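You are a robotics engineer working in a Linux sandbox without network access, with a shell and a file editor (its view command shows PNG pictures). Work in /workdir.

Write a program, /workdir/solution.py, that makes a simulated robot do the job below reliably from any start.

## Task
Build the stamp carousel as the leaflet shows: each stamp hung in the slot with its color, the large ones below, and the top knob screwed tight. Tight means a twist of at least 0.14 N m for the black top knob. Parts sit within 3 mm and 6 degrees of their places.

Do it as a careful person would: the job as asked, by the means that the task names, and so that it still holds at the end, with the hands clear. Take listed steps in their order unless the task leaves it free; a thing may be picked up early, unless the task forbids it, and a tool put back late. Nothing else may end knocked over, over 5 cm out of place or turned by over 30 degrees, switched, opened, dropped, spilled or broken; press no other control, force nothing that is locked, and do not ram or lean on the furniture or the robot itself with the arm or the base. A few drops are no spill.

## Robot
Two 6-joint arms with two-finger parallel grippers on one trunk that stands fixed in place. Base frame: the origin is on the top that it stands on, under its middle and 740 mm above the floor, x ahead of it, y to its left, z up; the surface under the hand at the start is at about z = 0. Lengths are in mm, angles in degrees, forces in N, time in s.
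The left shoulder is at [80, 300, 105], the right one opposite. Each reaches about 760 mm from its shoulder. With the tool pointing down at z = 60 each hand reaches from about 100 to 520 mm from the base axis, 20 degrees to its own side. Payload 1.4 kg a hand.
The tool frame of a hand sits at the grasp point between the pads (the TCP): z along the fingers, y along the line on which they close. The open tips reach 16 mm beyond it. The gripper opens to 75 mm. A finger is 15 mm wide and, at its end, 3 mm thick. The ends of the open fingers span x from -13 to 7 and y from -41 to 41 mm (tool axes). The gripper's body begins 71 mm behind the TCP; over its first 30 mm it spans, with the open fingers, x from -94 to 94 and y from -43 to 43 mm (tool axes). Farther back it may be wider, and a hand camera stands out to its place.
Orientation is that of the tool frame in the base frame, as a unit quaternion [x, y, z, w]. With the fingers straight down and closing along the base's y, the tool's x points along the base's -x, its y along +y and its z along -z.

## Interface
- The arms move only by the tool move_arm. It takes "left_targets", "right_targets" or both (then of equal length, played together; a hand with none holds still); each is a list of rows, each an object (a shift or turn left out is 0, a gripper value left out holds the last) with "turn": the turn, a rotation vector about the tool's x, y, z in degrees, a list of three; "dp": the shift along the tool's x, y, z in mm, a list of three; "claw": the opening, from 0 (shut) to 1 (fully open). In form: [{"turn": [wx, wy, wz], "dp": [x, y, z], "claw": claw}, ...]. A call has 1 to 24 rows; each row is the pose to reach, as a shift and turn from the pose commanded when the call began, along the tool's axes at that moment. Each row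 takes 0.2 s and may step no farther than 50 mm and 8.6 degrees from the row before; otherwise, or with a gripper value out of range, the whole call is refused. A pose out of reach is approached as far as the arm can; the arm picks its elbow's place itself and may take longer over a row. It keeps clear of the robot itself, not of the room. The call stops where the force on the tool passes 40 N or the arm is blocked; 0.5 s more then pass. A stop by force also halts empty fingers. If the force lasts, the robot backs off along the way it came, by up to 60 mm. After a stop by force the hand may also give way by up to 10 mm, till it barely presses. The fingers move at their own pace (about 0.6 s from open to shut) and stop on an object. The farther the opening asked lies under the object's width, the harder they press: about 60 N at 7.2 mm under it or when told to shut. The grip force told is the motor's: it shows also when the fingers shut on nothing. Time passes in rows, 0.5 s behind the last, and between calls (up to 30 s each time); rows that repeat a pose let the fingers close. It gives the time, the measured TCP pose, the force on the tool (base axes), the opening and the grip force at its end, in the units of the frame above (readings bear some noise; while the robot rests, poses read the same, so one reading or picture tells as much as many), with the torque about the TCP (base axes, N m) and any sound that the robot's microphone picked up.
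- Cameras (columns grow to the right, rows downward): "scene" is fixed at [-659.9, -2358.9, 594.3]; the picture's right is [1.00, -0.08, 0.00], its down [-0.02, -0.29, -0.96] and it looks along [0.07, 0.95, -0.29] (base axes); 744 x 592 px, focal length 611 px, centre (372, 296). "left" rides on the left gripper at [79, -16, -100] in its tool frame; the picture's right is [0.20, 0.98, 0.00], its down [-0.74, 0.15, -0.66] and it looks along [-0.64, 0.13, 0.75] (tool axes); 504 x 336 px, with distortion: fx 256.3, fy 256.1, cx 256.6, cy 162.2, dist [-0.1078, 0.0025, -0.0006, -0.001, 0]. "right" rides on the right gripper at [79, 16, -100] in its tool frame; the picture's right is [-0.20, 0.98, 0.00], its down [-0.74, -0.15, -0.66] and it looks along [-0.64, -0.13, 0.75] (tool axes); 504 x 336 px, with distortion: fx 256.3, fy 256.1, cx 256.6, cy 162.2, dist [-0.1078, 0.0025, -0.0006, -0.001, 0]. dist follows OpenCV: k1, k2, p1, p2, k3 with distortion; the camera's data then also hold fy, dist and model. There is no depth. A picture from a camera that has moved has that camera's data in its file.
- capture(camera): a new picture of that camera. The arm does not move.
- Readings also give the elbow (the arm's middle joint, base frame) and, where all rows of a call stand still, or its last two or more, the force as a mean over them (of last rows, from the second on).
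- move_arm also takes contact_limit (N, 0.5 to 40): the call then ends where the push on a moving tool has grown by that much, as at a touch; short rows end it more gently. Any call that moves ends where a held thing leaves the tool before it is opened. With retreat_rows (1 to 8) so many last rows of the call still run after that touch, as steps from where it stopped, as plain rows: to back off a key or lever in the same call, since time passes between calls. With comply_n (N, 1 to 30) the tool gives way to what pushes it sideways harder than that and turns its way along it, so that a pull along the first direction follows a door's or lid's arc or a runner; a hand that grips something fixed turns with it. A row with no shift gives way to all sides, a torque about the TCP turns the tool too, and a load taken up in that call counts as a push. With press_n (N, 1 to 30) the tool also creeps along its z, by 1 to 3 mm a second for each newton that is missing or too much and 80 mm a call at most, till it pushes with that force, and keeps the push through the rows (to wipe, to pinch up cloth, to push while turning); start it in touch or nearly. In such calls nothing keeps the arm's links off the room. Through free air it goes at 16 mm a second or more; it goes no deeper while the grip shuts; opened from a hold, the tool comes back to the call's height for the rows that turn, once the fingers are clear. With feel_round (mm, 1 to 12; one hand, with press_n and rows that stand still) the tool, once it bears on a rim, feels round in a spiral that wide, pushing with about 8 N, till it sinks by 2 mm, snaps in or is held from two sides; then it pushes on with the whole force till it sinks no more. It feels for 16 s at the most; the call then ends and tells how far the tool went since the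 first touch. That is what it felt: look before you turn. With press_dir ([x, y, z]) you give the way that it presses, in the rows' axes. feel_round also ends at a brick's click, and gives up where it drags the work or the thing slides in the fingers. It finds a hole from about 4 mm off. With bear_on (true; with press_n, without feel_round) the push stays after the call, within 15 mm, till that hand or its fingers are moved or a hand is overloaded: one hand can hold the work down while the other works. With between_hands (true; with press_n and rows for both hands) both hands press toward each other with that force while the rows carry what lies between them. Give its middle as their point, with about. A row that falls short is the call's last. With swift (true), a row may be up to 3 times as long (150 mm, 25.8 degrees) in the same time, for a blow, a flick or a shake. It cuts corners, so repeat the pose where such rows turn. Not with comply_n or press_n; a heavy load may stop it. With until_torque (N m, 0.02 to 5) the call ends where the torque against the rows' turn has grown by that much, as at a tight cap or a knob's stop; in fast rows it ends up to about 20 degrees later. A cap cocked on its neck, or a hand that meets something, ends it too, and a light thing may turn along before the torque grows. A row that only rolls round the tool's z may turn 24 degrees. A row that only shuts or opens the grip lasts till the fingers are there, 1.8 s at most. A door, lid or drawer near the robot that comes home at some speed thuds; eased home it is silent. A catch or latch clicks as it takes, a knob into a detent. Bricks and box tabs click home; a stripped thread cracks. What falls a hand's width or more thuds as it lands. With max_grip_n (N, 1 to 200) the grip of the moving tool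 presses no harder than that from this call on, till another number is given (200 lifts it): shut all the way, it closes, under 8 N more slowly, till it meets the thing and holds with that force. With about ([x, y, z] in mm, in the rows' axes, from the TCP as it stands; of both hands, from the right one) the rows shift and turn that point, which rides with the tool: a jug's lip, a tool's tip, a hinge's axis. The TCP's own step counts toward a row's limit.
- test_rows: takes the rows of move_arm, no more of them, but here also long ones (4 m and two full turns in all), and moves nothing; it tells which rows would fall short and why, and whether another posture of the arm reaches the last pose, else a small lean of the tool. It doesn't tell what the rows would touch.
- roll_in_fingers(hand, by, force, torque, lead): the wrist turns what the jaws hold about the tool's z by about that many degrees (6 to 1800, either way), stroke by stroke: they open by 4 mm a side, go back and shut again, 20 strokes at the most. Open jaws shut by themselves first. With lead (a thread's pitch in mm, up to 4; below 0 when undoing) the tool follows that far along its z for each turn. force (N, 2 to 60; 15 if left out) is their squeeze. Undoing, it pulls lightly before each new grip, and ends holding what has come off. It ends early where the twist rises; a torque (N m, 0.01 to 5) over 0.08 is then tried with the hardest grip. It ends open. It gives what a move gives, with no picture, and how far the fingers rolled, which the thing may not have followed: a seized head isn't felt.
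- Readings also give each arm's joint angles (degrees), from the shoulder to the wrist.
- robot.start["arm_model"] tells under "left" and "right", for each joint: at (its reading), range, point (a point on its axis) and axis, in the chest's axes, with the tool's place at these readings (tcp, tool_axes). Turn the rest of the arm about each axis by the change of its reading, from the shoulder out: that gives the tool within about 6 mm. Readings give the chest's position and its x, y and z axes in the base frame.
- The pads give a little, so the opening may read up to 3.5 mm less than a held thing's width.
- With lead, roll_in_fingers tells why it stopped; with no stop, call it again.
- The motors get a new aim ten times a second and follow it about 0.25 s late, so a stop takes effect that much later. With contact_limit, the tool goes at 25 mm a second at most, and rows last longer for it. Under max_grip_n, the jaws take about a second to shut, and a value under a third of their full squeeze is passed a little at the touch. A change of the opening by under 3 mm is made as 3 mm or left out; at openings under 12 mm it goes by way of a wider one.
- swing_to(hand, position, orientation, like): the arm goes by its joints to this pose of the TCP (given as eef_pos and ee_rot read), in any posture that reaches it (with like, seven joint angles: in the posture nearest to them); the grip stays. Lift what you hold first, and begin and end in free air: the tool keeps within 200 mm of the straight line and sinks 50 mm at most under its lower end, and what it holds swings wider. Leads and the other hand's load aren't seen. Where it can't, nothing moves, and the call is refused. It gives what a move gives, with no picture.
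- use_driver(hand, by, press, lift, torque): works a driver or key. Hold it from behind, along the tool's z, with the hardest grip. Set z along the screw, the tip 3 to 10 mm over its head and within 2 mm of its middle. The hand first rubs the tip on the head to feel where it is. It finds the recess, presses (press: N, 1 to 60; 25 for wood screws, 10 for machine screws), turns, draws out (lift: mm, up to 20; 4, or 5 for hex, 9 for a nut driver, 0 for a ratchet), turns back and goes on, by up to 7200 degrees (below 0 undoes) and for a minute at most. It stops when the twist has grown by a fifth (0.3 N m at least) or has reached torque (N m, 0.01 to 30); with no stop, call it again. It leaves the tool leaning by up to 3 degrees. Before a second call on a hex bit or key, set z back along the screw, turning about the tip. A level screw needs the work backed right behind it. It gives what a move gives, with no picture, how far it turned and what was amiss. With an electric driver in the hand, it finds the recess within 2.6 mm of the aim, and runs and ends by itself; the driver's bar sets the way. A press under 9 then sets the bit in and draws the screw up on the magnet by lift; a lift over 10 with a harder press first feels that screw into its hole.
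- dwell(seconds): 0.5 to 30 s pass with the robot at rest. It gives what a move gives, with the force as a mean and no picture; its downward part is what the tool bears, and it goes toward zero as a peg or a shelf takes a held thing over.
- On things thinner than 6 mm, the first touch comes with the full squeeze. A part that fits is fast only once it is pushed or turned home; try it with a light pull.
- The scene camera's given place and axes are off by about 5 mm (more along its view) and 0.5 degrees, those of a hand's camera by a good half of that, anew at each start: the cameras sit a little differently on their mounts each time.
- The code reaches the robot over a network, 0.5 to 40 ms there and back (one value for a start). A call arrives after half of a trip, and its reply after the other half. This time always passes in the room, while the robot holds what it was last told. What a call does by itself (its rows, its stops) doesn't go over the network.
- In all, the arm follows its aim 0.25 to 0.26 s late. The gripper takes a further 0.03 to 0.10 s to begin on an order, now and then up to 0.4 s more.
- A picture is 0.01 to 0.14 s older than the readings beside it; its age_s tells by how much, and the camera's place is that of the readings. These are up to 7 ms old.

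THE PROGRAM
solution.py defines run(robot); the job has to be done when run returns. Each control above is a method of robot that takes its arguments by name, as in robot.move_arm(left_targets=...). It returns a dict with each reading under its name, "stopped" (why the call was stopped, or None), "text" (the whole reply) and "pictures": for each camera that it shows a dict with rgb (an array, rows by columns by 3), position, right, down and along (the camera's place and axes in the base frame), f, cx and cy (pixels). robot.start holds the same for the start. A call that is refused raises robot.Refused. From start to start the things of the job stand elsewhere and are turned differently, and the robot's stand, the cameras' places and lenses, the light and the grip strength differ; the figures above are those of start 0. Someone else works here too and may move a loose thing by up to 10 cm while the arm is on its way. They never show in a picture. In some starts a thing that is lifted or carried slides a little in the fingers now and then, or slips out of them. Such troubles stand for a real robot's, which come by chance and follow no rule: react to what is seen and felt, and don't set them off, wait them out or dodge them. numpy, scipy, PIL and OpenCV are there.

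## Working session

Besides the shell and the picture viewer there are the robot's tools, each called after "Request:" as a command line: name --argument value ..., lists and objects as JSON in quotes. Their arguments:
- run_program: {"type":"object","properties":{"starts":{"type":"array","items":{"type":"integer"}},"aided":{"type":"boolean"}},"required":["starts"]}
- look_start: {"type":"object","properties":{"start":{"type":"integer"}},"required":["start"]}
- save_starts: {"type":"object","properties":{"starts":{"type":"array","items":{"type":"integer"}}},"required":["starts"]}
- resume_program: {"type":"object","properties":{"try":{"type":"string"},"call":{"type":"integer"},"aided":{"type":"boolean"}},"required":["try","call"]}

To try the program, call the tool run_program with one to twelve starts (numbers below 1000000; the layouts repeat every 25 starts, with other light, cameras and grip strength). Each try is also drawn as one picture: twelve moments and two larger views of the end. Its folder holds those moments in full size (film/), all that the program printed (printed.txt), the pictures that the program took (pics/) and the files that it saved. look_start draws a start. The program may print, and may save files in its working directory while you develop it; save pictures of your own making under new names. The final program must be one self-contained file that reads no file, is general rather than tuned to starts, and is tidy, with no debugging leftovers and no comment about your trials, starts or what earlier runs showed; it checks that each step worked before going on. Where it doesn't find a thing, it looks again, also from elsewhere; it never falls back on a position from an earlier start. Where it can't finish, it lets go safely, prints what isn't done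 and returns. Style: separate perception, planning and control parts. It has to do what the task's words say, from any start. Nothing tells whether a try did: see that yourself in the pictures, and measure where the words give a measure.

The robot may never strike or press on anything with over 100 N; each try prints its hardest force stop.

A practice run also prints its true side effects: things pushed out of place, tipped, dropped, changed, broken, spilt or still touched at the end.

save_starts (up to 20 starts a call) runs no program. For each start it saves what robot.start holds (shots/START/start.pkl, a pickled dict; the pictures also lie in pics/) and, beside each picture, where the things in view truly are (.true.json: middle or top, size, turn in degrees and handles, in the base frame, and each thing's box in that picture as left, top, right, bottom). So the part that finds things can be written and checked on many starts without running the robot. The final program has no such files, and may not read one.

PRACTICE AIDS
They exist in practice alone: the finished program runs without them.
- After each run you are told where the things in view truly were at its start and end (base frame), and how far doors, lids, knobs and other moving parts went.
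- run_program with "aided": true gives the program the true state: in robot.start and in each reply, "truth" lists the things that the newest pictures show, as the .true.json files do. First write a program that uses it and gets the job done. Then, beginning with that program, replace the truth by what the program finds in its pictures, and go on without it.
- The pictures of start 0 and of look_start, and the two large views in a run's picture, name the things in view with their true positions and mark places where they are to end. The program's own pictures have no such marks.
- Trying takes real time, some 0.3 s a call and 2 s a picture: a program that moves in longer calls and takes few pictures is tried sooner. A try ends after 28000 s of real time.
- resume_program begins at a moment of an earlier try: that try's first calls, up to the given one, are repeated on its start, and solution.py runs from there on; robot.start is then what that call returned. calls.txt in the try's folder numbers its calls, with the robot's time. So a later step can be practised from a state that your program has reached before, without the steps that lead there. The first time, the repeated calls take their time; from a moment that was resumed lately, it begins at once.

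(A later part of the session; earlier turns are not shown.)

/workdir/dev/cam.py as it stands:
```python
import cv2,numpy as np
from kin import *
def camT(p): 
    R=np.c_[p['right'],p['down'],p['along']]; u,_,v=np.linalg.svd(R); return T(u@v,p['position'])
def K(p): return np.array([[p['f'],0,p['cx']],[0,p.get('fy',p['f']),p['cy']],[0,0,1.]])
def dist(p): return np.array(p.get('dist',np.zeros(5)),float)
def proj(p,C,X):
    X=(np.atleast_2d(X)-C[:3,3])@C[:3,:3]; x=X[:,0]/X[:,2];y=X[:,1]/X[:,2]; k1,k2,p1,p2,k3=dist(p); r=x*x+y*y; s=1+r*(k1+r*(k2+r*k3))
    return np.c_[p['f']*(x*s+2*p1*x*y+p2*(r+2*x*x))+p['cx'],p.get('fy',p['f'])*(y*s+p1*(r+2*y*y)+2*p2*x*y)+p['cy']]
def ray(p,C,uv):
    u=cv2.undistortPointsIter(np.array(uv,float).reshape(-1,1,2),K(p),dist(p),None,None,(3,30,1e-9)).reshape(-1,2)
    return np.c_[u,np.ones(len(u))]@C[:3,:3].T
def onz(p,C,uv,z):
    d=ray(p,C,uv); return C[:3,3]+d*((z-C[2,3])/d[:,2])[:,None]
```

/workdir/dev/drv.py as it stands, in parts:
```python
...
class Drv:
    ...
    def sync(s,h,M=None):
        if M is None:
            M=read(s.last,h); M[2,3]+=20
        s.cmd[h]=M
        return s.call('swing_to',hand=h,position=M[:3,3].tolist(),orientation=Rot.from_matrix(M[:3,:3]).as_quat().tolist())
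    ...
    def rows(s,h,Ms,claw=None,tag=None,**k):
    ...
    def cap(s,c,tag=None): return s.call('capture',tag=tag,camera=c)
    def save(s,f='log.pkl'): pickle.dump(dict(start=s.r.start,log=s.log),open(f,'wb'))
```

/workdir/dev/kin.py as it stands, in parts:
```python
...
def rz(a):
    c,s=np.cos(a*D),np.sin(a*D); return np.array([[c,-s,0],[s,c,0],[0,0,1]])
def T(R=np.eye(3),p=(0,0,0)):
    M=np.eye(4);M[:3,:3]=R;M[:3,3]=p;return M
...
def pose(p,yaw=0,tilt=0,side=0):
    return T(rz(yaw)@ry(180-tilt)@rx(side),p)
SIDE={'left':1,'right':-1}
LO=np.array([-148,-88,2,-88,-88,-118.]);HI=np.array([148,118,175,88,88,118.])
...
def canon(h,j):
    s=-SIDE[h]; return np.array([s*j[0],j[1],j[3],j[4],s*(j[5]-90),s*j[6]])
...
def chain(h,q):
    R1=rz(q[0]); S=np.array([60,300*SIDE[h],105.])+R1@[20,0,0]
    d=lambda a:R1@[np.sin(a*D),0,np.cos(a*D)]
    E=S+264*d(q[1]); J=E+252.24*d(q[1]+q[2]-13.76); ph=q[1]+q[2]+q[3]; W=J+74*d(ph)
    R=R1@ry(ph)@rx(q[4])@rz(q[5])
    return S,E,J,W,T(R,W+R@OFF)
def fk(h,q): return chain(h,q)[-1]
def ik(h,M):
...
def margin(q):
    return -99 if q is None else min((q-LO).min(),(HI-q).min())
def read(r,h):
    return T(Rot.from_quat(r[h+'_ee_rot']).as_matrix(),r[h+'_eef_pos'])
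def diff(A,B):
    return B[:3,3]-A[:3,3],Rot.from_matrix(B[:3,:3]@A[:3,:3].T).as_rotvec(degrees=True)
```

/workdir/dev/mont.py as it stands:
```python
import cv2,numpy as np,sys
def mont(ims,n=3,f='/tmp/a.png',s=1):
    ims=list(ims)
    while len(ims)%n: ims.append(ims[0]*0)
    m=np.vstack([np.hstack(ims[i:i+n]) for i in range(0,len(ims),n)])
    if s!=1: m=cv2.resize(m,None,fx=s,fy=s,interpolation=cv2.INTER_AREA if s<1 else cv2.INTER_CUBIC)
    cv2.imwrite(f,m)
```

View /tmp/a.png

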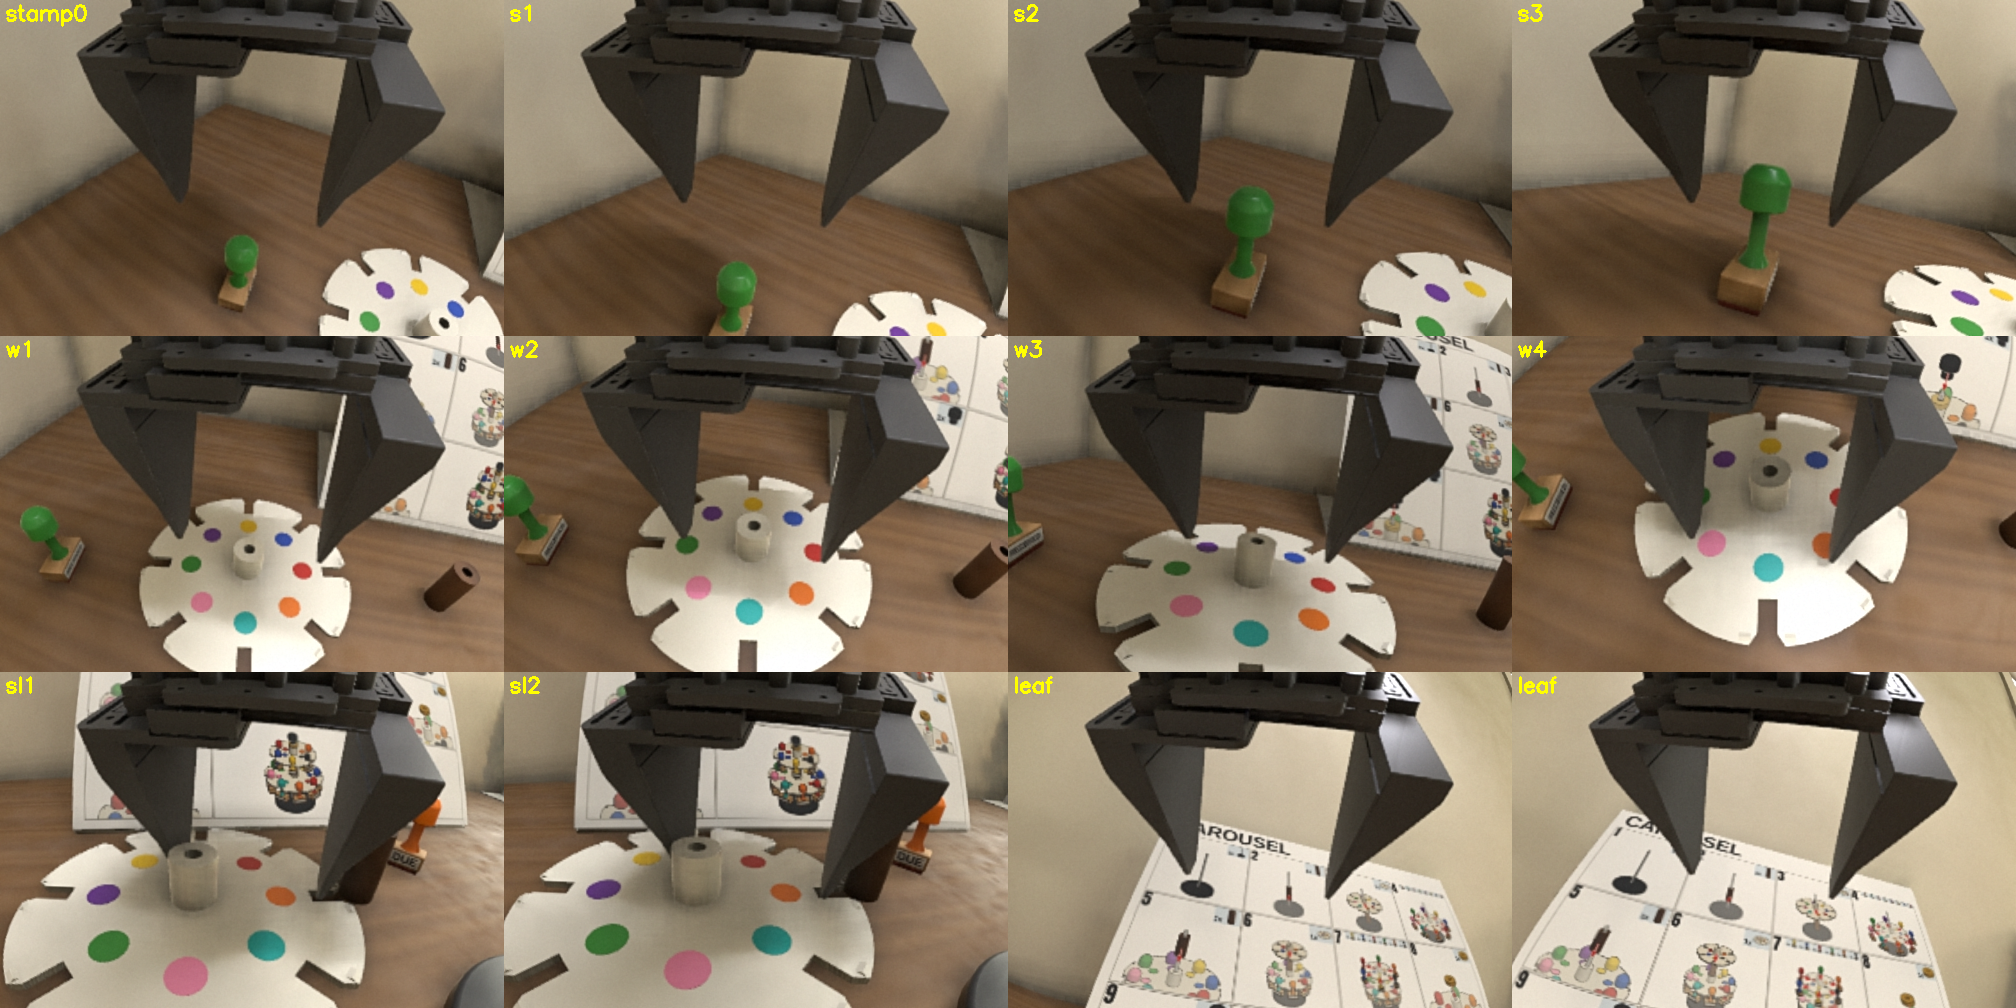

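View /tmp/b.png

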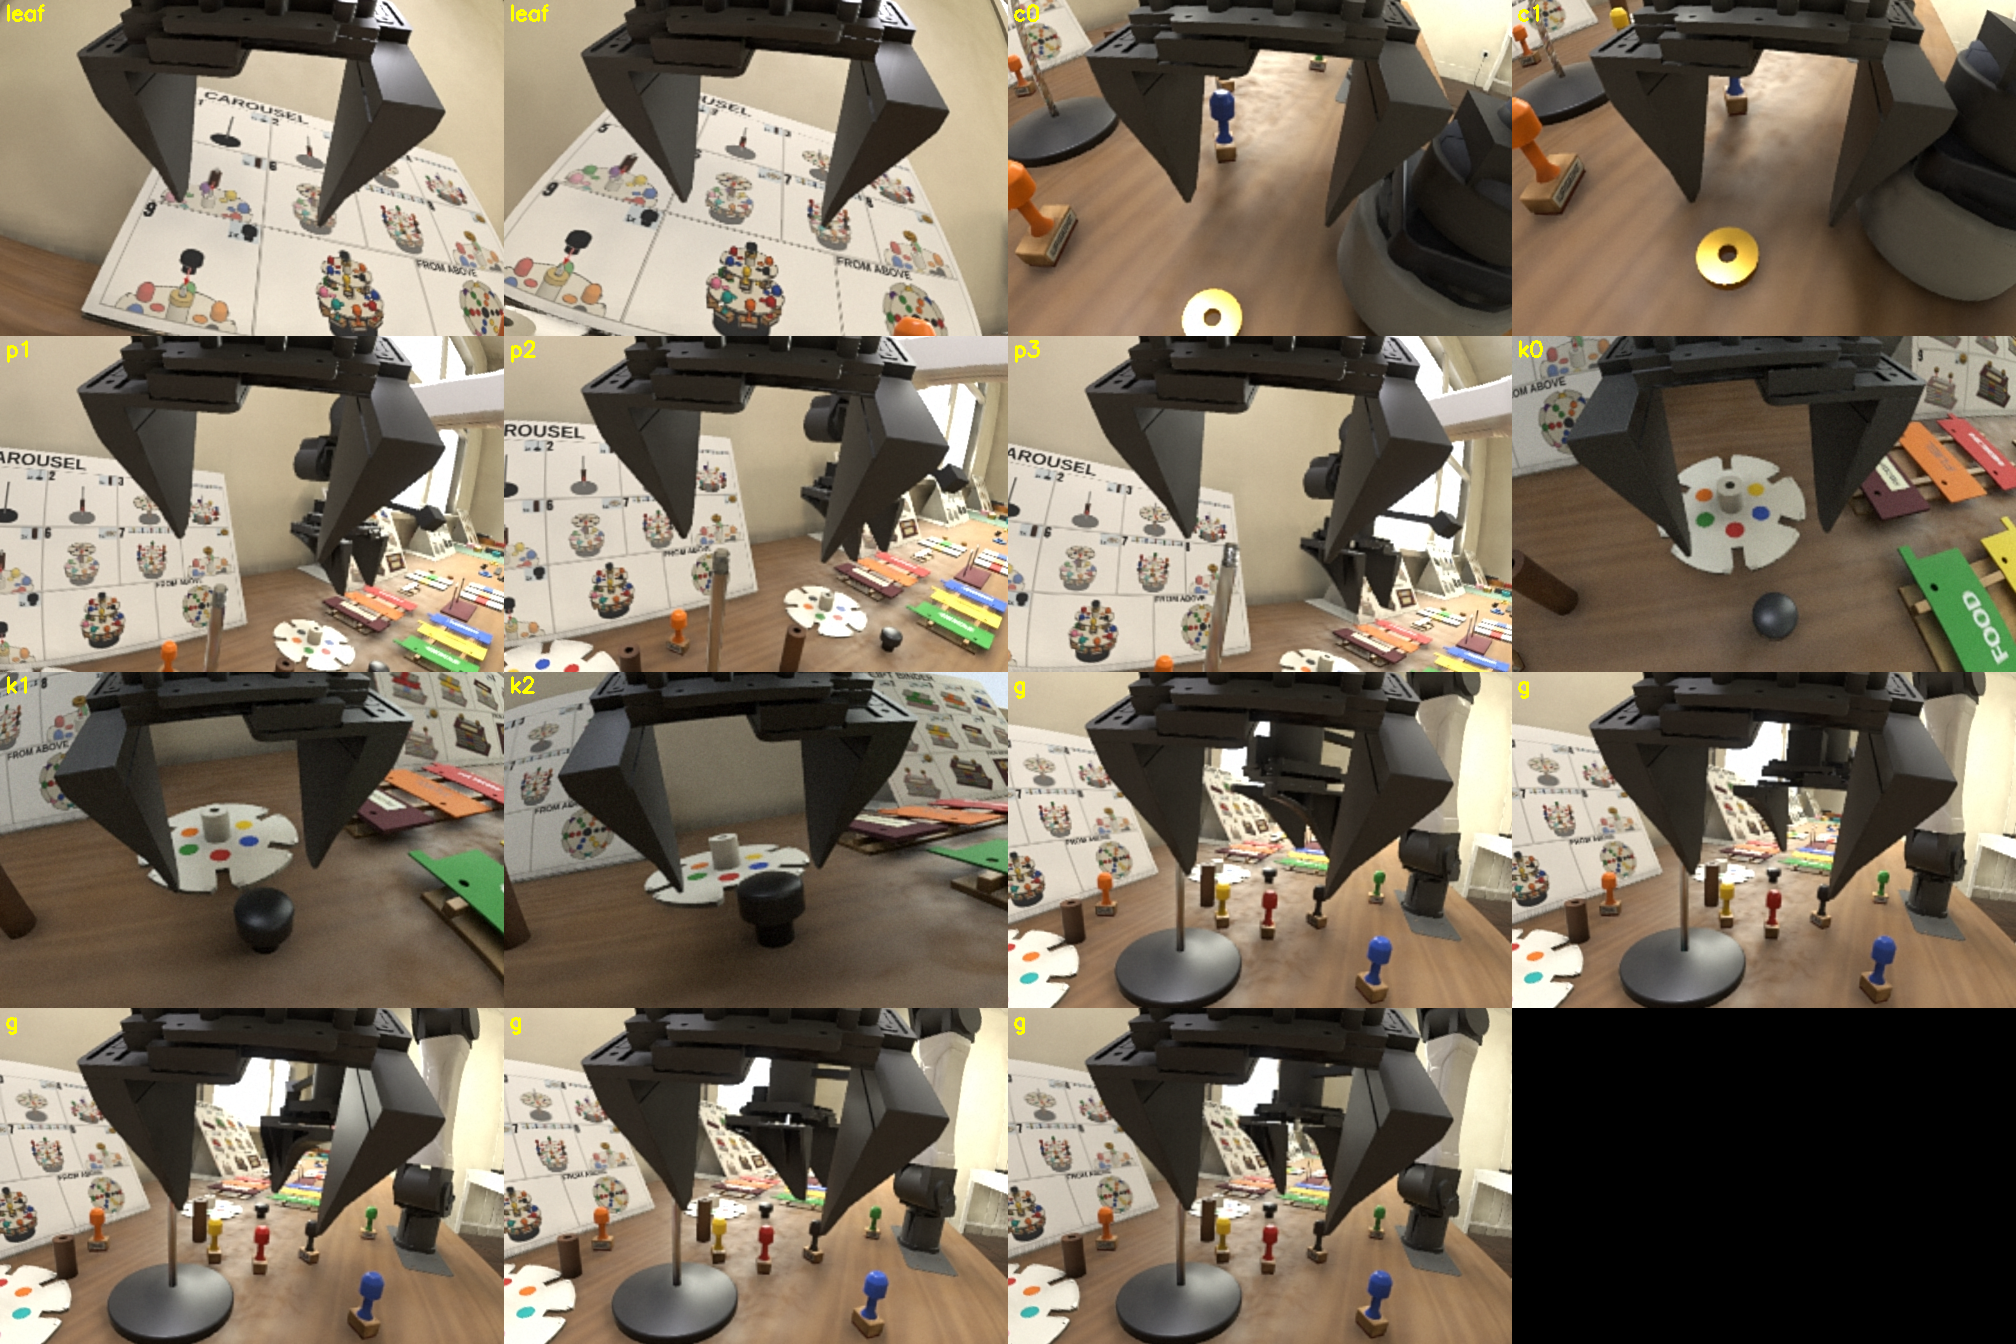

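```bash
cd /workdir/dev; python3 - <<'E'
import pickle
from mont import *
L=pickle.load(open('../runs/006_start6/log.pkl','rb'))['log']
print([x for x in L[19]['r']['text'].split('\n') if not x.startswith(('left_','right_','chest'))], L[19]['r'].keys())
P=[l for l in L if l['name']=='capture' and 'scene' not in l['r']['pictures']]
ims=[cv2.rotate(list(l['r']['pictures'].values())[0]['rgb'][...,::-1].copy(),cv2.ROTATE_180) for l in P]
def crop(i,x,y,w,s=400): return cv2.resize(ims[i][y:y+w,x:x+w],(s,s),interpolation=cv2.INTER_CUBIC)
mont([crop(3,170,155,165),crop(8,270,170,120),crop(13,200,236,100),crop(13,404,236,100),crop(17,170,195,100),crop(21,215,185,110),crop(15,175,210,95),crop(12,150,90,240)],4)
E
```

```text
['clock: 15.3', 'left hand out of reach, approached as far as the arm can: row 1 (row 1: joint 4 at its end (1 is at the shoulder); short by 10.0 mm and 0.0 degrees)', "left joints allow a turn about the tool's z of: [120.0, -110.0]", 'head pan, tilt: [9.7, 59.4]'] dict_keys(['stopped', 'text', 'clock', 'left_eef_pos', 'left_ee_rot', 'left_wrist_force', 'left_wrist_torque', 'left_width', 'left_finger_force', 'left_joint angles', 'left_elbow', 'left hand out of reach, approached as far as the arm can', 'right_eef_pos', 'right_ee_rot', 'right_wrist_force', 'right_wrist_torque', 'right_width', 'right_finger_force', 'right_joint angles', 'right_elbow', "left joints allow a turn about the tool's z of", 'chest position', 'chest axes', 'head pan, tilt', 'truth', 'pictures'])
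```

View /tmp/a.png

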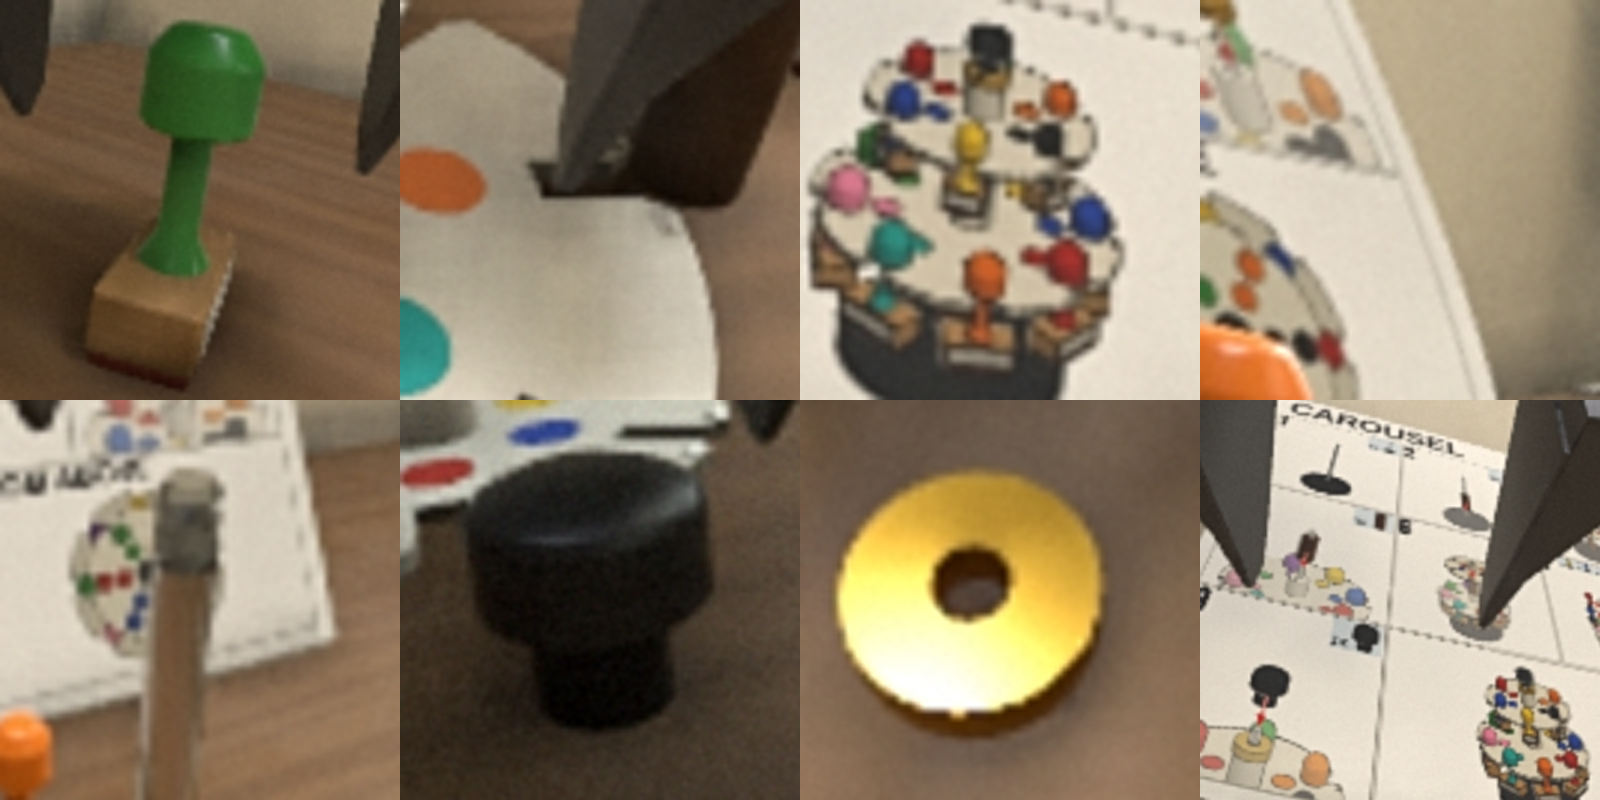

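```bash
cd /workdir/dev; cat > wheelfit.py <<'E'
import pickle,sys
from cam import *
from mont import *
from scipy.optimize import least_squares
from scipy.ndimage import map_coordinates
np.set_printoptions(precision=2,suppress=True,linewidth=170)
def dots(rgb):
    lab=cv2.cvtColor(rgb,cv2.COLOR_RGB2LAB).astype(float); L=lab[...,0]
    ch=np.hypot(lab[...,1]-128,lab[...,2]-135)
    wh=((L>140)&(ch<18)).astype(np.uint8)
    cs,hi=cv2.findContours(wh,cv2.RETR_CCOMP,cv2.CHAIN_APPROX_NONE)
    best=[]
    for i,c in enumerate(cs):
        if hi[0][i][3]>=0: continue
        out=[]
        for j,e in enumerate(cs):
            if hi[0][j][3]==i and 60<cv2.contourArea(e)<2500:
                m=cv2.moments(e); u,v=m['m10']/m['m00'],m['m01']/m['m00']
                el=cv2.fitEllipse(e)
                if ch[int(v+.5),int(u+.5)]>22 and abs(np.pi*el[1][0]*el[1][1]/4/m['m00']-1)<.05: out.append((u,v,rgb[int(v+.5),int(u+.5)]))
        if len(out)>len(best): best=out
    return best
REF={'red':(195,45,45),'orange':(245,125,50),'teal':(50,175,165),'pink':(245,140,175),'green':(60,140,60),'purple':(110,50,150),'yellow':(245,200,50),'blue':(50,75,175)}
ORDER=['red','orange','teal','pink','green','purple','yellow','blue']
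def name(c):
    c=np.array(c,float); return min(REF,key=lambda k:np.linalg.norm(c/np.linalg.norm(c)-np.array(REF[k])/np.linalg.norm(REF[k])))
def edges(img,uv,n,R):
    t=np.arange(-R,R+.01,.25); P=uv[:,None]+n[:,None]*t[None,:,None]
    S=np.stack([map_coordinates(img[...,c],[P[...,1],P[...,0]],order=1,mode='nearest') for c in range(3)],-1)
    g=np.linalg.norm(S[:,6:]-S[:,:-6],axis=2); tt=t[3:-3]
    k=g.argmax(1); w=np.maximum(g-.6*g.max(1,keepdims=True),0)*(abs(tt[None]-tt[k][:,None])<2)
    return (w*tt).sum(1)/np.maximum(w.sum(1),1e-6),g.max(1)
def wheel_pts(par):
    rd,dd,sw,sb,R,zt,rh,rb=par
    P=[];Tn=[];kind=[]
    for k in range(8):
        A=rz(-45*k)
        for a in np.arange(0,360,30):
            P.append(A@[rd+dd*np.cos(a*D),dd*np.sin(a*D),zt]);Tn.append(A@[-np.sin(a*D),np.cos(a*D),0]);kind.append(0)
        for a in np.arange(10,36,2.5):
            P.append(A@rz(a)@[R,0,zt]);Tn.append(A@rz(a)@[0,1,0]);kind.append(1)
        for s in (-1,1):
            for r in (71,73,75,77):
                P.append(A@[r,s*sw,zt]);Tn.append(A@[s,0,0]);kind.append(2)
        for y in (-2,0,2):
            P.append(A@[sb,y,zt]);Tn.append(A@[0,1,0]);kind.append(3)
    for a in np.arange(0,360,30):
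        P.append(rz(a)@[rb,0,30]);Tn.append(rz(a)@[0,1,0]);kind.append(4)
    return np.array(P),np.array(Tn),np.array(kind)
def X6(x): return T(Rot.from_rotvec(x[:3],degrees=True).as_matrix(),x[3:6])
def fmask(h):
    m=np.zeros((336,504),np.uint8)
    cv2.fillPoly(m,[np.array([(186,102),(196,110),(168,275),(255,278),(265,255),(303,255),(310,170),(322,125),(332,130),(410,225),(435,282),(385,336),(95,336),(55,225),(70,195)])],1)
    return m if h=='left' else m[:,::-1]
if __name__=='__main__':
    L=pickle.load(open('../runs/005_start6/log.pkl','rb'))['log']
    V=[]
    par=np.array([45,7,5.5,66,87.5,4,11,4.5])
    for i,l in enumerate(L):
        if l['name']!='capture' or 'left' not in l['r']['pictures']: continue
        p=l['r']['pictures']['left']; ds=dots(p['rgb'])
        if len(ds)<5: print('few',len(ds)); continue
        obj=np.array([rz(-45*ORDER.index(name(d[2])))@[45,0,4] for d in ds]); uv=np.array([d[:2] for d in ds])
        C0=camT(p); W=T(rz(-80),[454,260,0])
        f=lambda x:(proj(p,C0@X6(x),obj@W[:3,:3].T+W[:3,3])-uv).ravel()
        o=least_squares(f,np.zeros(6),loss='soft_l1')
        V.append(dict(p=p,r=L[i-1]['r'],cmd=L[i-1]['cmd']['left'],C=C0@X6(o.x),C0=C0,e=np.abs(o.fun).mean()))
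    print(len(V),np.array([v['e'] for v in V]))
    for it,R in enumerate([7,5,4,3,3]):
        P,Tn,kind=wheel_pts(par); P=P@W[:3,:3].T+W[:3,3]; Tn=Tn@W[:3,:3].T
        for v in V:
            uv=proj(v['p'],v['C'],P); t=proj(v['p'],v['C'],P+.1*Tn)-uv; n=np.c_[t[:,1],-t[:,0]]/np.linalg.norm(t,axis=1)[:,None]
            ok=(uv[:,0]>5)&(uv[:,0]<498)&(uv[:,1]>5)&(uv[:,1]<330); ok[ok]&=fmask('left')[uv[ok,1].astype(int),uv[ok,0].astype(int)]==0
            d,g=edges(v['p']['rgb'].astype(float),uv,n,R); ok&=g>25
            v['m']=(ok,uv+n*d[:,None],n)
        def res(x):
            pp=par.copy(); pp[[0,1,2,3,5,7]]=x[:6]; P=wheel_pts(pp)[0]@W[:3,:3].T+W[:3,3]; o=[]
            for j,v in enumerate(V):
                ok,m,n=v['m']; o.append(((proj(v['p'],v['C']@X6(x[6+6*j:]),P)-m)*n).sum(1)[ok])
            return np.concatenate(o)
        o=least_squares(res,np.r_[par[[0,1,2,3,5,7]],np.zeros(6*len(V))],loss='cauchy',f_scale=.4,max_nfev=8,x_scale='jac')
        par[[0,1,2,3,5,7]]=o.x[:6]
        for j,v in enumerate(V): v['C']=v['C']@X6(o.x[6+6*j:])
        print(par,np.median(abs(o.fun)))
    for v in V:
        print(canon('left',v['r']['left_joint angles']),*diff(v['C0'],v['C']))
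    pickle.dump(V,open('V5.pkl','wb'))
E
python3 wheelfit.py
```

```text
26 [ 0.03  2.99  0.07  0.06  0.07  0.06  2.49  0.06 12.46  0.1   0.07  4.06  2.64  0.11  0.05  0.06  3.32  2.92  0.04  0.06  0.05  0.08  0.03  8.8   2.71  0.07]
[45.   7.   5.5 66.  87.5  4.  11.   4.5] 1.106131581897892
[45.   7.   5.5 66.  87.5  4.  11.   4.5] 1.0629557891779586
[45.   7.   5.5 66.  87.5  4.  11.   4.5] 1.0052306645895261
[45.   7.   5.5 66.  87.5  4.  11.   4.5] 0.9313287019275633
[45.   7.   5.5 66.  87.5  4.  11.   4.5] 0.9313287019275633
[ -6.3  29.   67.5  82.7   0.1 -26.5] [ -1.08   5.13 -12.19] [-1.29 -4.01  0.63]
[-1.8 21.6 80.7 74.4  8.8 61.7] [-1.16 -7.17 -8.01] [-0.11 -4.45  0.41]
[-8.3  9.  88.7 70.8 -0.1 -4.7] [  3.26   2.52 -12.53] [-1.66 -4.28  0.38]
[-0.2 16.6 88.3 66.1 12.7 58. ] [-0.05 -3.85 -8.45] [-0.92 -4.54  0.57]
[-5.4  9.1 98.5 56.9  3.1  7. ] [ 3.53  1.61 -8.97] [-1.4  -4.08  0.46]
[-7.  25.2 69.4 81.1  1.4  8.8] [  0.48   0.15 -16.21] [-1.4  -4.7   0.91]
[ 7.8 17.8 80.7 79.2 16.6 76.8] [ 0.97 -6.31 -5.47] [ 0.48 -4.48  0.28]
[-6.  18.  80.8 73.2  3.  12.1] [  0.97   0.39 -14.23] [-1.29 -4.55  0.56]
[ 11.1  30.9  70.1  81.8  19.5 -78.7] [  9.39 -13.02 -11.68] [ 4.86  0.68 -0.05]
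[ -8.5   3.1 100.4  59.5  -0.7  -7.3] [ 4.82  1.38 -8.24] [-1.63 -3.83  0.67]
[-5.1 10.1 94.9 60.6  2.9 14.8] [  2.83  -1.09 -11.09] [-1.08 -4.47  0.43]
[  2.5  26.4  77.5  74.7   5.4 -91.7] [-18.47  13.42   1.61] [-2.56 -6.26 -0.33]
[ 5.5 15.8 84.8 73.6 15.3 67.2] [ 0.88 -5.26 -6.88] [ 0.04 -4.57  0.31]
[-7.1 18.4 81.9 72.9  0.9 -2.5] [  0.82   1.57 -13.68] [-1.26 -4.46  0.57]
[ -9.7  24.   69.5  81.3  -4.  -50.5] [-1.1   8.35 -8.1 ] [-1.95 -3.88  0.58]
[ -9.6  17.8  75.8  80.4  -3.5 -17.2] [  3.05   2.61 -13.58] [-1.21 -4.06  0.93]
[-9.3 27.  74.7 76.9  0.8 64.6] [ -4.76  -5.83 -10.38] [-1.03 -4.59  0.4 ]
[-1.5 20.4 80.7 74.7  8.2 60.7] [-1.08 -6.63 -8.12] [-0.06 -4.63  0.26]
[ -2.2  -1.  102.2  61.5   7.3  18.7] [  4.29  -0.83 -10.71] [-0.99 -4.54  0.53]
[-5.7 24.  73.  79.8  3.8 46.1] [ -2.09  -3.45 -13.9 ] [-1.3  -4.66  0.94]
[ -7.8  27.4  72.4  78.7  -7.1 -77.4] [-4.37  8.16 -3.15] [-1.55 -3.9   0.65]
[-7.5 19.  81.1 73.1 -1.3 -1.9] [  1.37   0.01 -13.3 ] [-1.03 -4.36  0.68]
[-15.9  17.5  87.4  67.3 -14.8 -57.2] [ 0.88  5.8  -3.71] [-2.14 -3.5   0.65]
[  0.2  30.8  69.3  79.6   2.4 -76.2] [-1.29  6.63 -3.93] [-0.65 -2.53  0.71]
[ 4.3 15.5 87.5 70.9 15.4 63.4] [ 1.41 -5.2  -6.02] [ 0.09 -4.38  0.31]
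[ -7.3  18.2  85.   68.6  -1.1 -12.7] [  1.18   2.61 -11.02] [-1.29 -4.16  0.65]
```

```bash
cd /workdir/dev; cat > gn.py <<'E'
import numpy as np
def gn(f,x,it=6,c=None,h=1e-3,lam=1e-9):
    x=np.array(x,float)
    for _ in range(it):
        r=f(x); J=np.stack([(f(x+h*e)-r)/h for e in np.eye(len(x))],1)
        for k in range(4 if c else 1):
            dx=np.zeros(len(x)) if k==0 else dx
            w=1/(1+((r+J@dx)/c)**2) if c else np.ones(len(r))
            H=J.T@(J*w[:,None]); dx=-np.linalg.solve(H+lam*np.eye(len(x)),J.T@(w*r))
        x+=dx
    return x,f(x),H
E
python3 - <<'E'
import re
s=open('wheelfit.py').read()
s=s.replace("from scipy.optimize import least_squares","from gn import gn")
s=s.replace("""        o=least_squares(f,np.zeros(6),loss='soft_l1')
        V.append(dict(p=p,r=L[i-1]['r'],cmd=L[i-1]['cmd']['left'],C=C0@X6(o.x),C0=C0,e=np.abs(o.fun).mean()))""",
"""        allp=np.array([rz(-45*k)@[45,0,4] for k in range(8)]); pu=proj(p,C0,allp@W[:3,:3].T+W[:3,3])
        sh=min([uv[a]-pu[b] for a in range(len(uv)) for b in range(8)],key=lambda s:np.linalg.norm(uv[:,None]-pu[None]-s,axis=2).min(1).sum())
        obj=allp[np.linalg.norm(uv[:,None]-pu[None]-sh,axis=2).argmin(1)]
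        x,fun,_=gn(f,np.zeros(6))
        V.append(dict(p=p,r=L[i-1]['r'],cmd=L[i-1]['cmd']['left'],C=C0@X6(x),C0=C0,e=np.abs(fun).mean()))""")
s=s.replace("o=least_squares(res,np.r_[par[[0,1,2,3,5,7]],np.zeros(6*len(V))],loss='cauchy',f_scale=.4,max_nfev=8,x_scale='jac')","ox,fun,_=gn(res,np.r_[par[[0,1,2,3,5,7]],np.zeros(6*len(V))],it=2,c=[2,1,.5,.3,.3][it])").replace("o.x","ox").replace("o.fun","fun")
open('wheelfit.py','w').write(s)
E
python3 wheelfit.py
```

```text
26 [0.03 0.06 0.07 0.06 0.07 0.06 0.07 0.06 0.06 0.1  0.07 0.06 0.05 0.11 0.05 0.06 0.05 0.06 0.04 0.06 0.05 0.08 0.03 0.05 0.06 0.07]
[47.13  8.16  4.86 64.65 87.5   4.06 11.    3.85] 0.15914660354537785
[47.14  8.16  4.84 64.6  87.5   4.26 11.    3.98] 0.15591138979307148
[47.14  8.16  4.85 64.6  87.5   4.28 11.    3.98] 0.15420882810058467
[47.14  8.16  4.86 64.6  87.5   4.29 11.    3.98] 0.1524851334010771
[47.14  8.16  4.86 64.6  87.5   4.29 11.    3.98] 0.15247137270969963
[ -6.3  29.   67.5  82.7   0.1 -26.5] [-6.41  3.08 -1.39] [-1.47 -4.    0.61]
[-1.8 21.6 80.7 74.4  8.8 61.7] [-5.7   0.31 -1.37] [-0.89 -4.6   0.61]
[-8.3  9.  88.7 70.8 -0.1 -4.7] [-4.36  0.79 -0.97] [-1.49 -4.01  0.47]
[-0.2 16.6 88.3 66.1 12.7 58. ] [-5.72  1.3  -0.5 ] [-0.87 -4.77  0.64]
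[-5.4  9.1 98.5 56.9  3.1  7. ] [-4.62  2.14 -0.75] [-1.34 -4.16  0.43]
[-7.  25.2 69.4 81.1  1.4  8.8] [-5.42  1.84 -5.18] [-1.66 -4.59  0.83]
[ 7.8 17.8 80.7 79.2 16.6 76.8] [-4.8   2.68  0.45] [-0.22 -4.77  0.65]
[-6.  18.  80.8 73.2  3.  12.1] [-5.36  2.08 -3.32] [-1.42 -4.32  0.5 ]
[ 11.1  30.9  70.1  81.8  19.5 -78.7] [-12.52   7.56   4.99] [-0.28 -4.61  0.2 ]
[ -8.5   3.1 100.4  59.5  -0.7  -7.3] [-4.83  0.5   0.31] [-1.64 -4.06  0.64]
[-5.1 10.1 94.9 60.6  2.9 14.8] [-5.14  0.84 -2.52] [-1.24 -4.54  0.45]
[  2.5  26.4  77.5  74.7   5.4 -91.7] [-9.4   4.82  8.61] [-0.93 -4.27  0.28]
[ 5.5 15.8 84.8 73.6 15.3 67.2] [-4.67  2.53 -0.21] [-0.5  -4.71  0.61]
[-7.1 18.4 81.9 72.9  0.9 -2.5] [-5.68  2.11 -3.26] [-1.55 -4.27  0.54]
[ -9.7  24.   69.5  81.3  -4.  -50.5] [-5.3   3.1   2.91] [-1.89 -3.81  0.57]
[ -9.6  17.8  75.8  80.4  -3.5 -17.2] [-4.47  1.54 -2.01] [-1.47 -4.08  0.91]
[-9.3 27.  74.7 76.9  0.8 64.6] [-7.69 -0.18 -2.18] [-1.61 -4.59  0.63]
[-1.5 20.4 80.7 74.7  8.2 60.7] [-5.69  1.2  -1.28] [-0.91 -4.75  0.43]
[ -2.2  -1.  102.2  61.5   7.3  18.7] [-4.78  2.1  -1.2 ] [-1.14 -4.49  0.48]
[-5.7 24.  73.  79.8  3.8 46.1] [-6.61  1.98 -4.73] [-1.73 -4.62  0.94]
[ -7.8  27.4  72.4  78.7  -7.1 -77.4] [-6.25  3.66  7.64] [-1.95 -3.95  0.61]
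[-7.5 19.  81.1 73.1 -1.3 -1.9] [-4.66  0.11 -2.78] [-1.19 -4.09  0.65]
[-15.9  17.5  87.4  67.3 -14.8 -57.2] [-4.43  0.15  5.54] [-2.33 -3.41  0.58]
[  0.2  30.8  69.3  79.6   2.4 -76.2] [-8.42  4.26  5.67] [-1.   -4.27  0.37]
[ 4.3 15.5 87.5 70.9 15.4 63.4] [-4.68  2.11 -0.11] [-0.52 -4.65  0.64]
[ -7.3  18.2  85.   68.6  -1.1 -12.7] [-5.51  2.02 -1.36] [-1.54 -4.08  0.58]
```

```bash
cd /workdir/dev; cat > errfit.py <<'E'
from wheelfit import *
V=pickle.load(open('V5.pkl','rb'))
h='left'
Ms=[inv(read(v['r'],h))@v['C0'] for v in V]
mount=T(Rot.from_matrix([M[:3,:3] for M in Ms]).mean().as_matrix(),np.mean([M[:3,3] for M in Ms],0))
print(mount, np.std([M[:3,3] for M in Ms],0))
for v in V:
    v['q']=ik(h,v['C0']@inv(mount)); v['lag']=v['q']-ik(h,v['cmd'])
def grav(h,q):
    S,E,J,W,M=chain(h,q); ms=[((S+E)/2,1.2),((E+J)/2,1.0),(J,.4),(W,.4),(W+M[:3,2]*60,.6)]
    R1=rz(q[0]); ay=R1[:,1]; a5=(R1@ry(q[1]+q[2]+q[3]))[:,0]
    t=lambda o,a,ms:sum(np.cross(p-o,[0,0,-9.81e-3*m])@a for p,m in ms)
    return np.array([0,t(S,ay,ms),t(E,ay,ms[1:]),t(J,ay,ms[3:]),t(W,a5,ms[4:]),0])
def fit(use):
    def res(x):
        o=[]
        x=x.reshape(-1,6)
        for v in V:
            q=v['q']+x[0]+use[0]*x[3]*grav(h,v['q'])+use[1]*x[4]*np.clip(v['lag']/[.4,1,.8,.9,1,1],-1,1)
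            C=X6(x[2]*[0,0,0,1,1,1])@fk(h,q)@mount@X6(x[1])
            # error at the wheel, seen from the camera
            Wp=np.array([454,260,4,1.]); dp=(C@inv(v['C'])@Wp-Wp)[:3]; dr=diff(v['C'],C)[1]
            o.append(np.r_[dp,dr*3])
        return np.r_[np.concatenate(o),x[1]/[.3,.3,.3,3,3,3]*.3,x[2]/1*.3,x[0]*.03,x[3]*.1,x[4]*.1]
    x,f,H=gn(res,np.zeros(30),it=4); print(use);print(x.reshape(-1,6)); r=f[:6*len(V)].reshape(-1,6)/[1,1,1,3,3,3]; print('rms',r.std(0)); return r
if __name__=='__main__':
    fit((0,0));fit((1,0));fit((0,1));r=fit((1,1))
    print(np.c_[r,[v['lag'] for v in V]])
E
python3 errfit.py
```

```text
[[   0.2    -0.74   -0.64   78.91]
 [   0.98    0.15    0.13  -16.47]
 [   0.     -0.66    0.75 -101.39]
 [   0.      0.      0.      1.  ]] [0.32 0.42 0.18]
(0, 0)
[[  0.46  -0.62   0.65  -4.53   1.18  -0.22]
 [  0.07   0.27   0.21   0.76   3.61  -1.31]
 [  0.     0.     0.   -15.96   1.31   0.01]
 [  0.     0.     0.     0.     0.     0.  ]
 [  0.     0.     0.     0.     0.     0.  ]]
rms [0.44 0.42 0.49 0.16 0.15 0.16]
(1, 0)
[[  0.58  -2.69   8.18  -5.01   1.26  -0.1 ]
 [  0.02   0.26   0.2    0.76   3.27  -0.95]
 [  0.     0.     0.   -10.28   0.31   0.13]
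 [  0.     0.1   -1.22   1.51   2.41   0.  ]
 [  0.     0.     0.     0.     0.     0.  ]]
rms [0.51 0.44 0.3  0.15 0.18 0.17]
(0, 1)
[[  0.63  -0.65   0.67  -4.5    1.24  -0.04]
 [ -0.     0.28   0.22   0.6    4.08  -2.49]
 [  0.     0.     0.   -15.26   0.12  -1.21]
 [  0.     0.     0.     0.     0.     0.  ]
 [  0.17   0.     0.07   0.09   0.18   0.17]]
rms [0.36 0.32 0.4  0.06 0.13 0.05]
(1, 1)
[[  0.67  -2.05   9.47  -5.19   1.29  -0.01]
 [ -0.03   0.27   0.22   0.61   4.4   -2.69]
 [  0.     0.     0.   -10.58  -0.39  -0.81]
 [  0.     0.04  -1.49   1.39   1.45   0.  ]
 [  0.14   0.01   0.06   0.09   0.16   0.15]]
rms [0.42 0.34 0.31 0.09 0.15 0.07]
[[ 1.01  0.13  0.01 -0.08  0.1   0.    0.39 -1.15  1.35  1.13  1.25  1.35]
 [ 0.18  0.2   0.15 -0.11 -0.04  0.06 -0.45  1.27 -0.42  0.83 -1.06 -1.2 ]
 [-0.35  0.38 -0.47 -0.15 -0.19 -0.05  0.53  0.94 -0.59  0.99  1.21  1.15]
 [-0.05 -0.05  0.16  0.04  0.07 -0.03 -0.45 -1.1  -0.73  1.03 -1.25 -1.25]
 [-0.1  -0.11  0.25 -0.03 -0.24 -0.07  0.63  1.03 -0.7   1.06  1.42  1.24]
 [-0.57 -0.11  0.29  0.08  0.33 -0.02  0.23 -1.18  1.37 -1.53  0.93 -1.  ]
 [-0.57 -0.53 -0.54 -0.    0.03  0.1  -0.37  0.97 -0.3   0.8  -1.17 -1.  ]
 [ 0.37  0.08  0.49 -0.05 -0.04 -0.    0.41 -0.52 -0.7   1.25  1.4   1.1 ]
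 [-0.14 -0.56 -0.1   0.18  0.34  0.12 -0.41 -1.35  1.38 -0.87 -1.07  0.94]
 [ 0.04  0.27 -0.09 -0.07 -0.21 -0.06  0.59  1.09 -0.91  1.16  1.52 -0.73]
 [-0.17  0.66  0.25  0.08  0.    0.07 -0.2  -1.05  1.37 -1.1  -0.95 -0.72]
 [ 0.13 -0.14 -0.13  0.02  0.06  0.05 -0.33 -1.31  1.38 -1.03 -1.13  1.14]
 [ 0.19 -0.25 -0.06  0.13 -0.16  0.06 -0.45  1.44 -0.82 -0.09 -1.09 -1.17]
 [-0.32  0.22  0.08 -0.    0.14 -0.04  0.38 -1.3   1.55  0.87  1.4   1.05]
 [ 0.55 -0.08  0.13 -0.02 -0.03 -0.03  0.48 -1.52  1.91 -1.54  0.99  1.07]
 [-0.66 -0.78 -0.17 -0.05  0.06 -0.13  0.13  1.26 -0.43  0.77 -1.32 -1.13]
 [ 0.59 -0.12  0.4  -0.06  0.14  0.03 -0.61 -1.29 -0.17  0.9  -1.09 -1.08]
 [ 0.22  0.34 -0.06 -0.04  0.04  0.06 -0.12  0.77 -0.85  1.33 -1.33  0.72]
 [-0.35 -0.35 -0.5   0.06 -0.12 -0.14  0.37  0.79 -0.71  1.11  1.21  1.01]
 [ 0.56 -0.19  0.34  0.15  0.1  -0.05  0.38 -0.99  1.21 -1.03  1.1  -1.17]
 [-0.1  -0.13 -0.52 -0.    0.23  0.01  0.57 -1.17  0.55  0.93  1.3   1.17]
 [-0.01  0.48  0.52 -0.17 -0.15  0.04 -0.1   1.37 -0.53  0.87 -1.2  -1.04]
 [ 0.04  0.34 -0.19 -0.1  -0.18 -0.06  0.58  1.44 -0.53  1.12  1.35  1.17]
 [ 0.82  0.41  0.34 -0.02  0.15  0.06 -0.14 -1.28  1.22 -1.06 -1.35  1.1 ]
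 [-0.34 -0.24 -0.4   0.06 -0.1   0.03 -0.43  1.51 -1.19  1.3  -1.04 -0.98]
 [-0.04  0.14 -0.1  -0.05  0.01 -0.1   0.63 -1.04  1.35  0.83  1.29  1.22]]
```

```bash
cd /workdir; cat >> dev/drv.py <<'E'
    FR=np.array([.42,1.2,1.0,1.1,1.25,1.15]); BI=np.array([-.05,0,-.3,0,0,0])
    def qm(s,h):
        q=s.q(h); q2=ik(h,read(s.last,h)); return q if q2 is None else (q+q2)/2
    def qpath(s,h,qs,hold=0,eps=.03,**k):
        prev=s.qm(h); off=ik(h,s.cmd[h])-prev; Ms=[]
        for q in qs:
            d=q-prev; off=np.where(abs(d)>eps,np.sign(d)*s.FR+s.BI,off); prev=q
            c=np.clip(q+off,LO+.3,HI-.3); Ms.append(fk(h,c))
        out=[];A=s.cmd[h]
        for M in Ms:
            dp,dr=diff(A,M); n=int(max(np.linalg.norm(dp)/49,np.linalg.norm(dr)/8.5))+1
            out+=[T(Rot.from_rotvec(dr*i/n,degrees=True).as_matrix()@A[:3,:3],A[:3,3]+dp*i/n) for i in range(1,n+1)]; A=M
        r=s.rows(h,out+[out[-1]]*hold,**k); s.log[-1]['des']=qs[-1]; s.log[-1]['h']=h
        if any('reach' in x for x in r): print('REACH',qs[-1]); s.sync(h)
        return r
    def jgo(s,h,b,ease=True,**k):
        a=s.qm(h); b=ik(h,b) if np.ndim(b)==2 else b
        n=int(max(np.linalg.norm(diff(fk(h,a),fk(h,b))[0])/35,np.abs(b-a).max()/6))+1
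        ts=list(np.arange(1,n+1)/n)
        if ease: ts=ts[:-1]+[1-.4/n,1-.1/n,1]
        return s.qpath(h,[a+(b-a)*t for t in ts],**k)
    def lgo(s,h,M,step=10,**k):
        A=fk(h,s.qm(h)); dp,dr=diff(A,M); n=int(max(np.linalg.norm(dp)/step,np.linalg.norm(dr)/4))+1
        return s.qpath(h,[ik(h,T(Rot.from_rotvec(dr*i/n,degrees=True).as_matrix()@A[:3,:3],A[:3,3]+dp*i/n)) for i in range(1,n+1)],**k)
    def grip(s,h,w,n=1,**k): return s.rows(h,[s.cmd[h]]*n,claw=w/75,**k)
E
cat > solution.py <<'E'
import sys,os,time
sys.path.insert(0,'/workdir/dev')
from drv import *
np.set_printoptions(precision=2,suppress=True)
def run(robot):
    d=Drv(robot); t0=time.time()
    d.sync('left',pose([400,293,135])); d.sync('right',pose([400,-293,135]))
    rng=np.random.default_rng(1)
    for h,c,name in (('left',[417,412,60],'large green stamp'),('right',[279,-108,54],'small red stamp')):
        d.jgo(h,pose([500,330*SIDE[h],200],0,60))
        for w in (75,50,25,0,75):
            d.grip(h,w); d.cap(h,f'finger{w}')
        if h=='left':
            for yaw,tilt,p in [(0,0,[420,260,90]),(70,-10,[450,230,100]),(-70,-10,[440,290,100]),(0,25,[450,260,90])]:
                d.jgo(h,pose([420,260,130],yaw,10));d.lgo(h,pose(p,yaw,tilt)); d.cap(h,'wheel')
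        else:
            for yaw,tilt,p in [(0,0,[420,-294,90]),(70,-10,[450,-324,100]),(-70,-10,[440,-264,100]),(0,25,[450,-294,90])]:
                d.jgo(h,pose([420,-294,130],yaw,10));d.lgo(h,pose(p,yaw,tilt)); d.cap(h,'wheel')
        yaw=17 if h=='left' else 20
        d.jgo(h,pose([c[0],c[1],130],yaw,10)); d.lgo(h,pose(c,yaw,10)); d.lgo(h,pose(c,yaw,10)); d.cap(h,'pre')
        r=d.grip(h,0,max_grip_n=25); print(r[h+'_width'],r[h+'_finger_force'])
        d.lgo(h,pose([c[0],c[1],150],yaw,10)); d.cap(h,'held')
        d.jgo(h,pose([300,300*SIDE[h],170],0,20))
        n=0
        while n<70:
            az=rng.uniform(-18,40)*SIDE[h]; r=rng.uniform(170,520); p=[60+r*np.cos(az*D),300*SIDE[h]+r*np.sin(az*D),rng.uniform(150,280)]
            M=pose(p,az+rng.uniform(-100,100),rng.uniform(0,50))
            if margin(ik(h,M))<4 or p[0]>520 or not 150<abs(p[1])<480: continue
            a,b=d.qm(h),ik(h,M)
            if min(fk(h,a+(b-a)*t)[2,3] for t in np.linspace(0,1,10))<140: continue
            n+=1
            r=d.jgo(h,M,tag='far')
            if n%3==0:
                d.jgo(h,M,tag='fix1',ease=False);d.jgo(h,M,tag='fix2',ease=False)
        d.cap(h,'held')
        d.jgo(h,pose([300,300*SIDE[h],170],0,20))
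        print(time.time()-t0)
    d.save()
E
```

```text
(no output)
```

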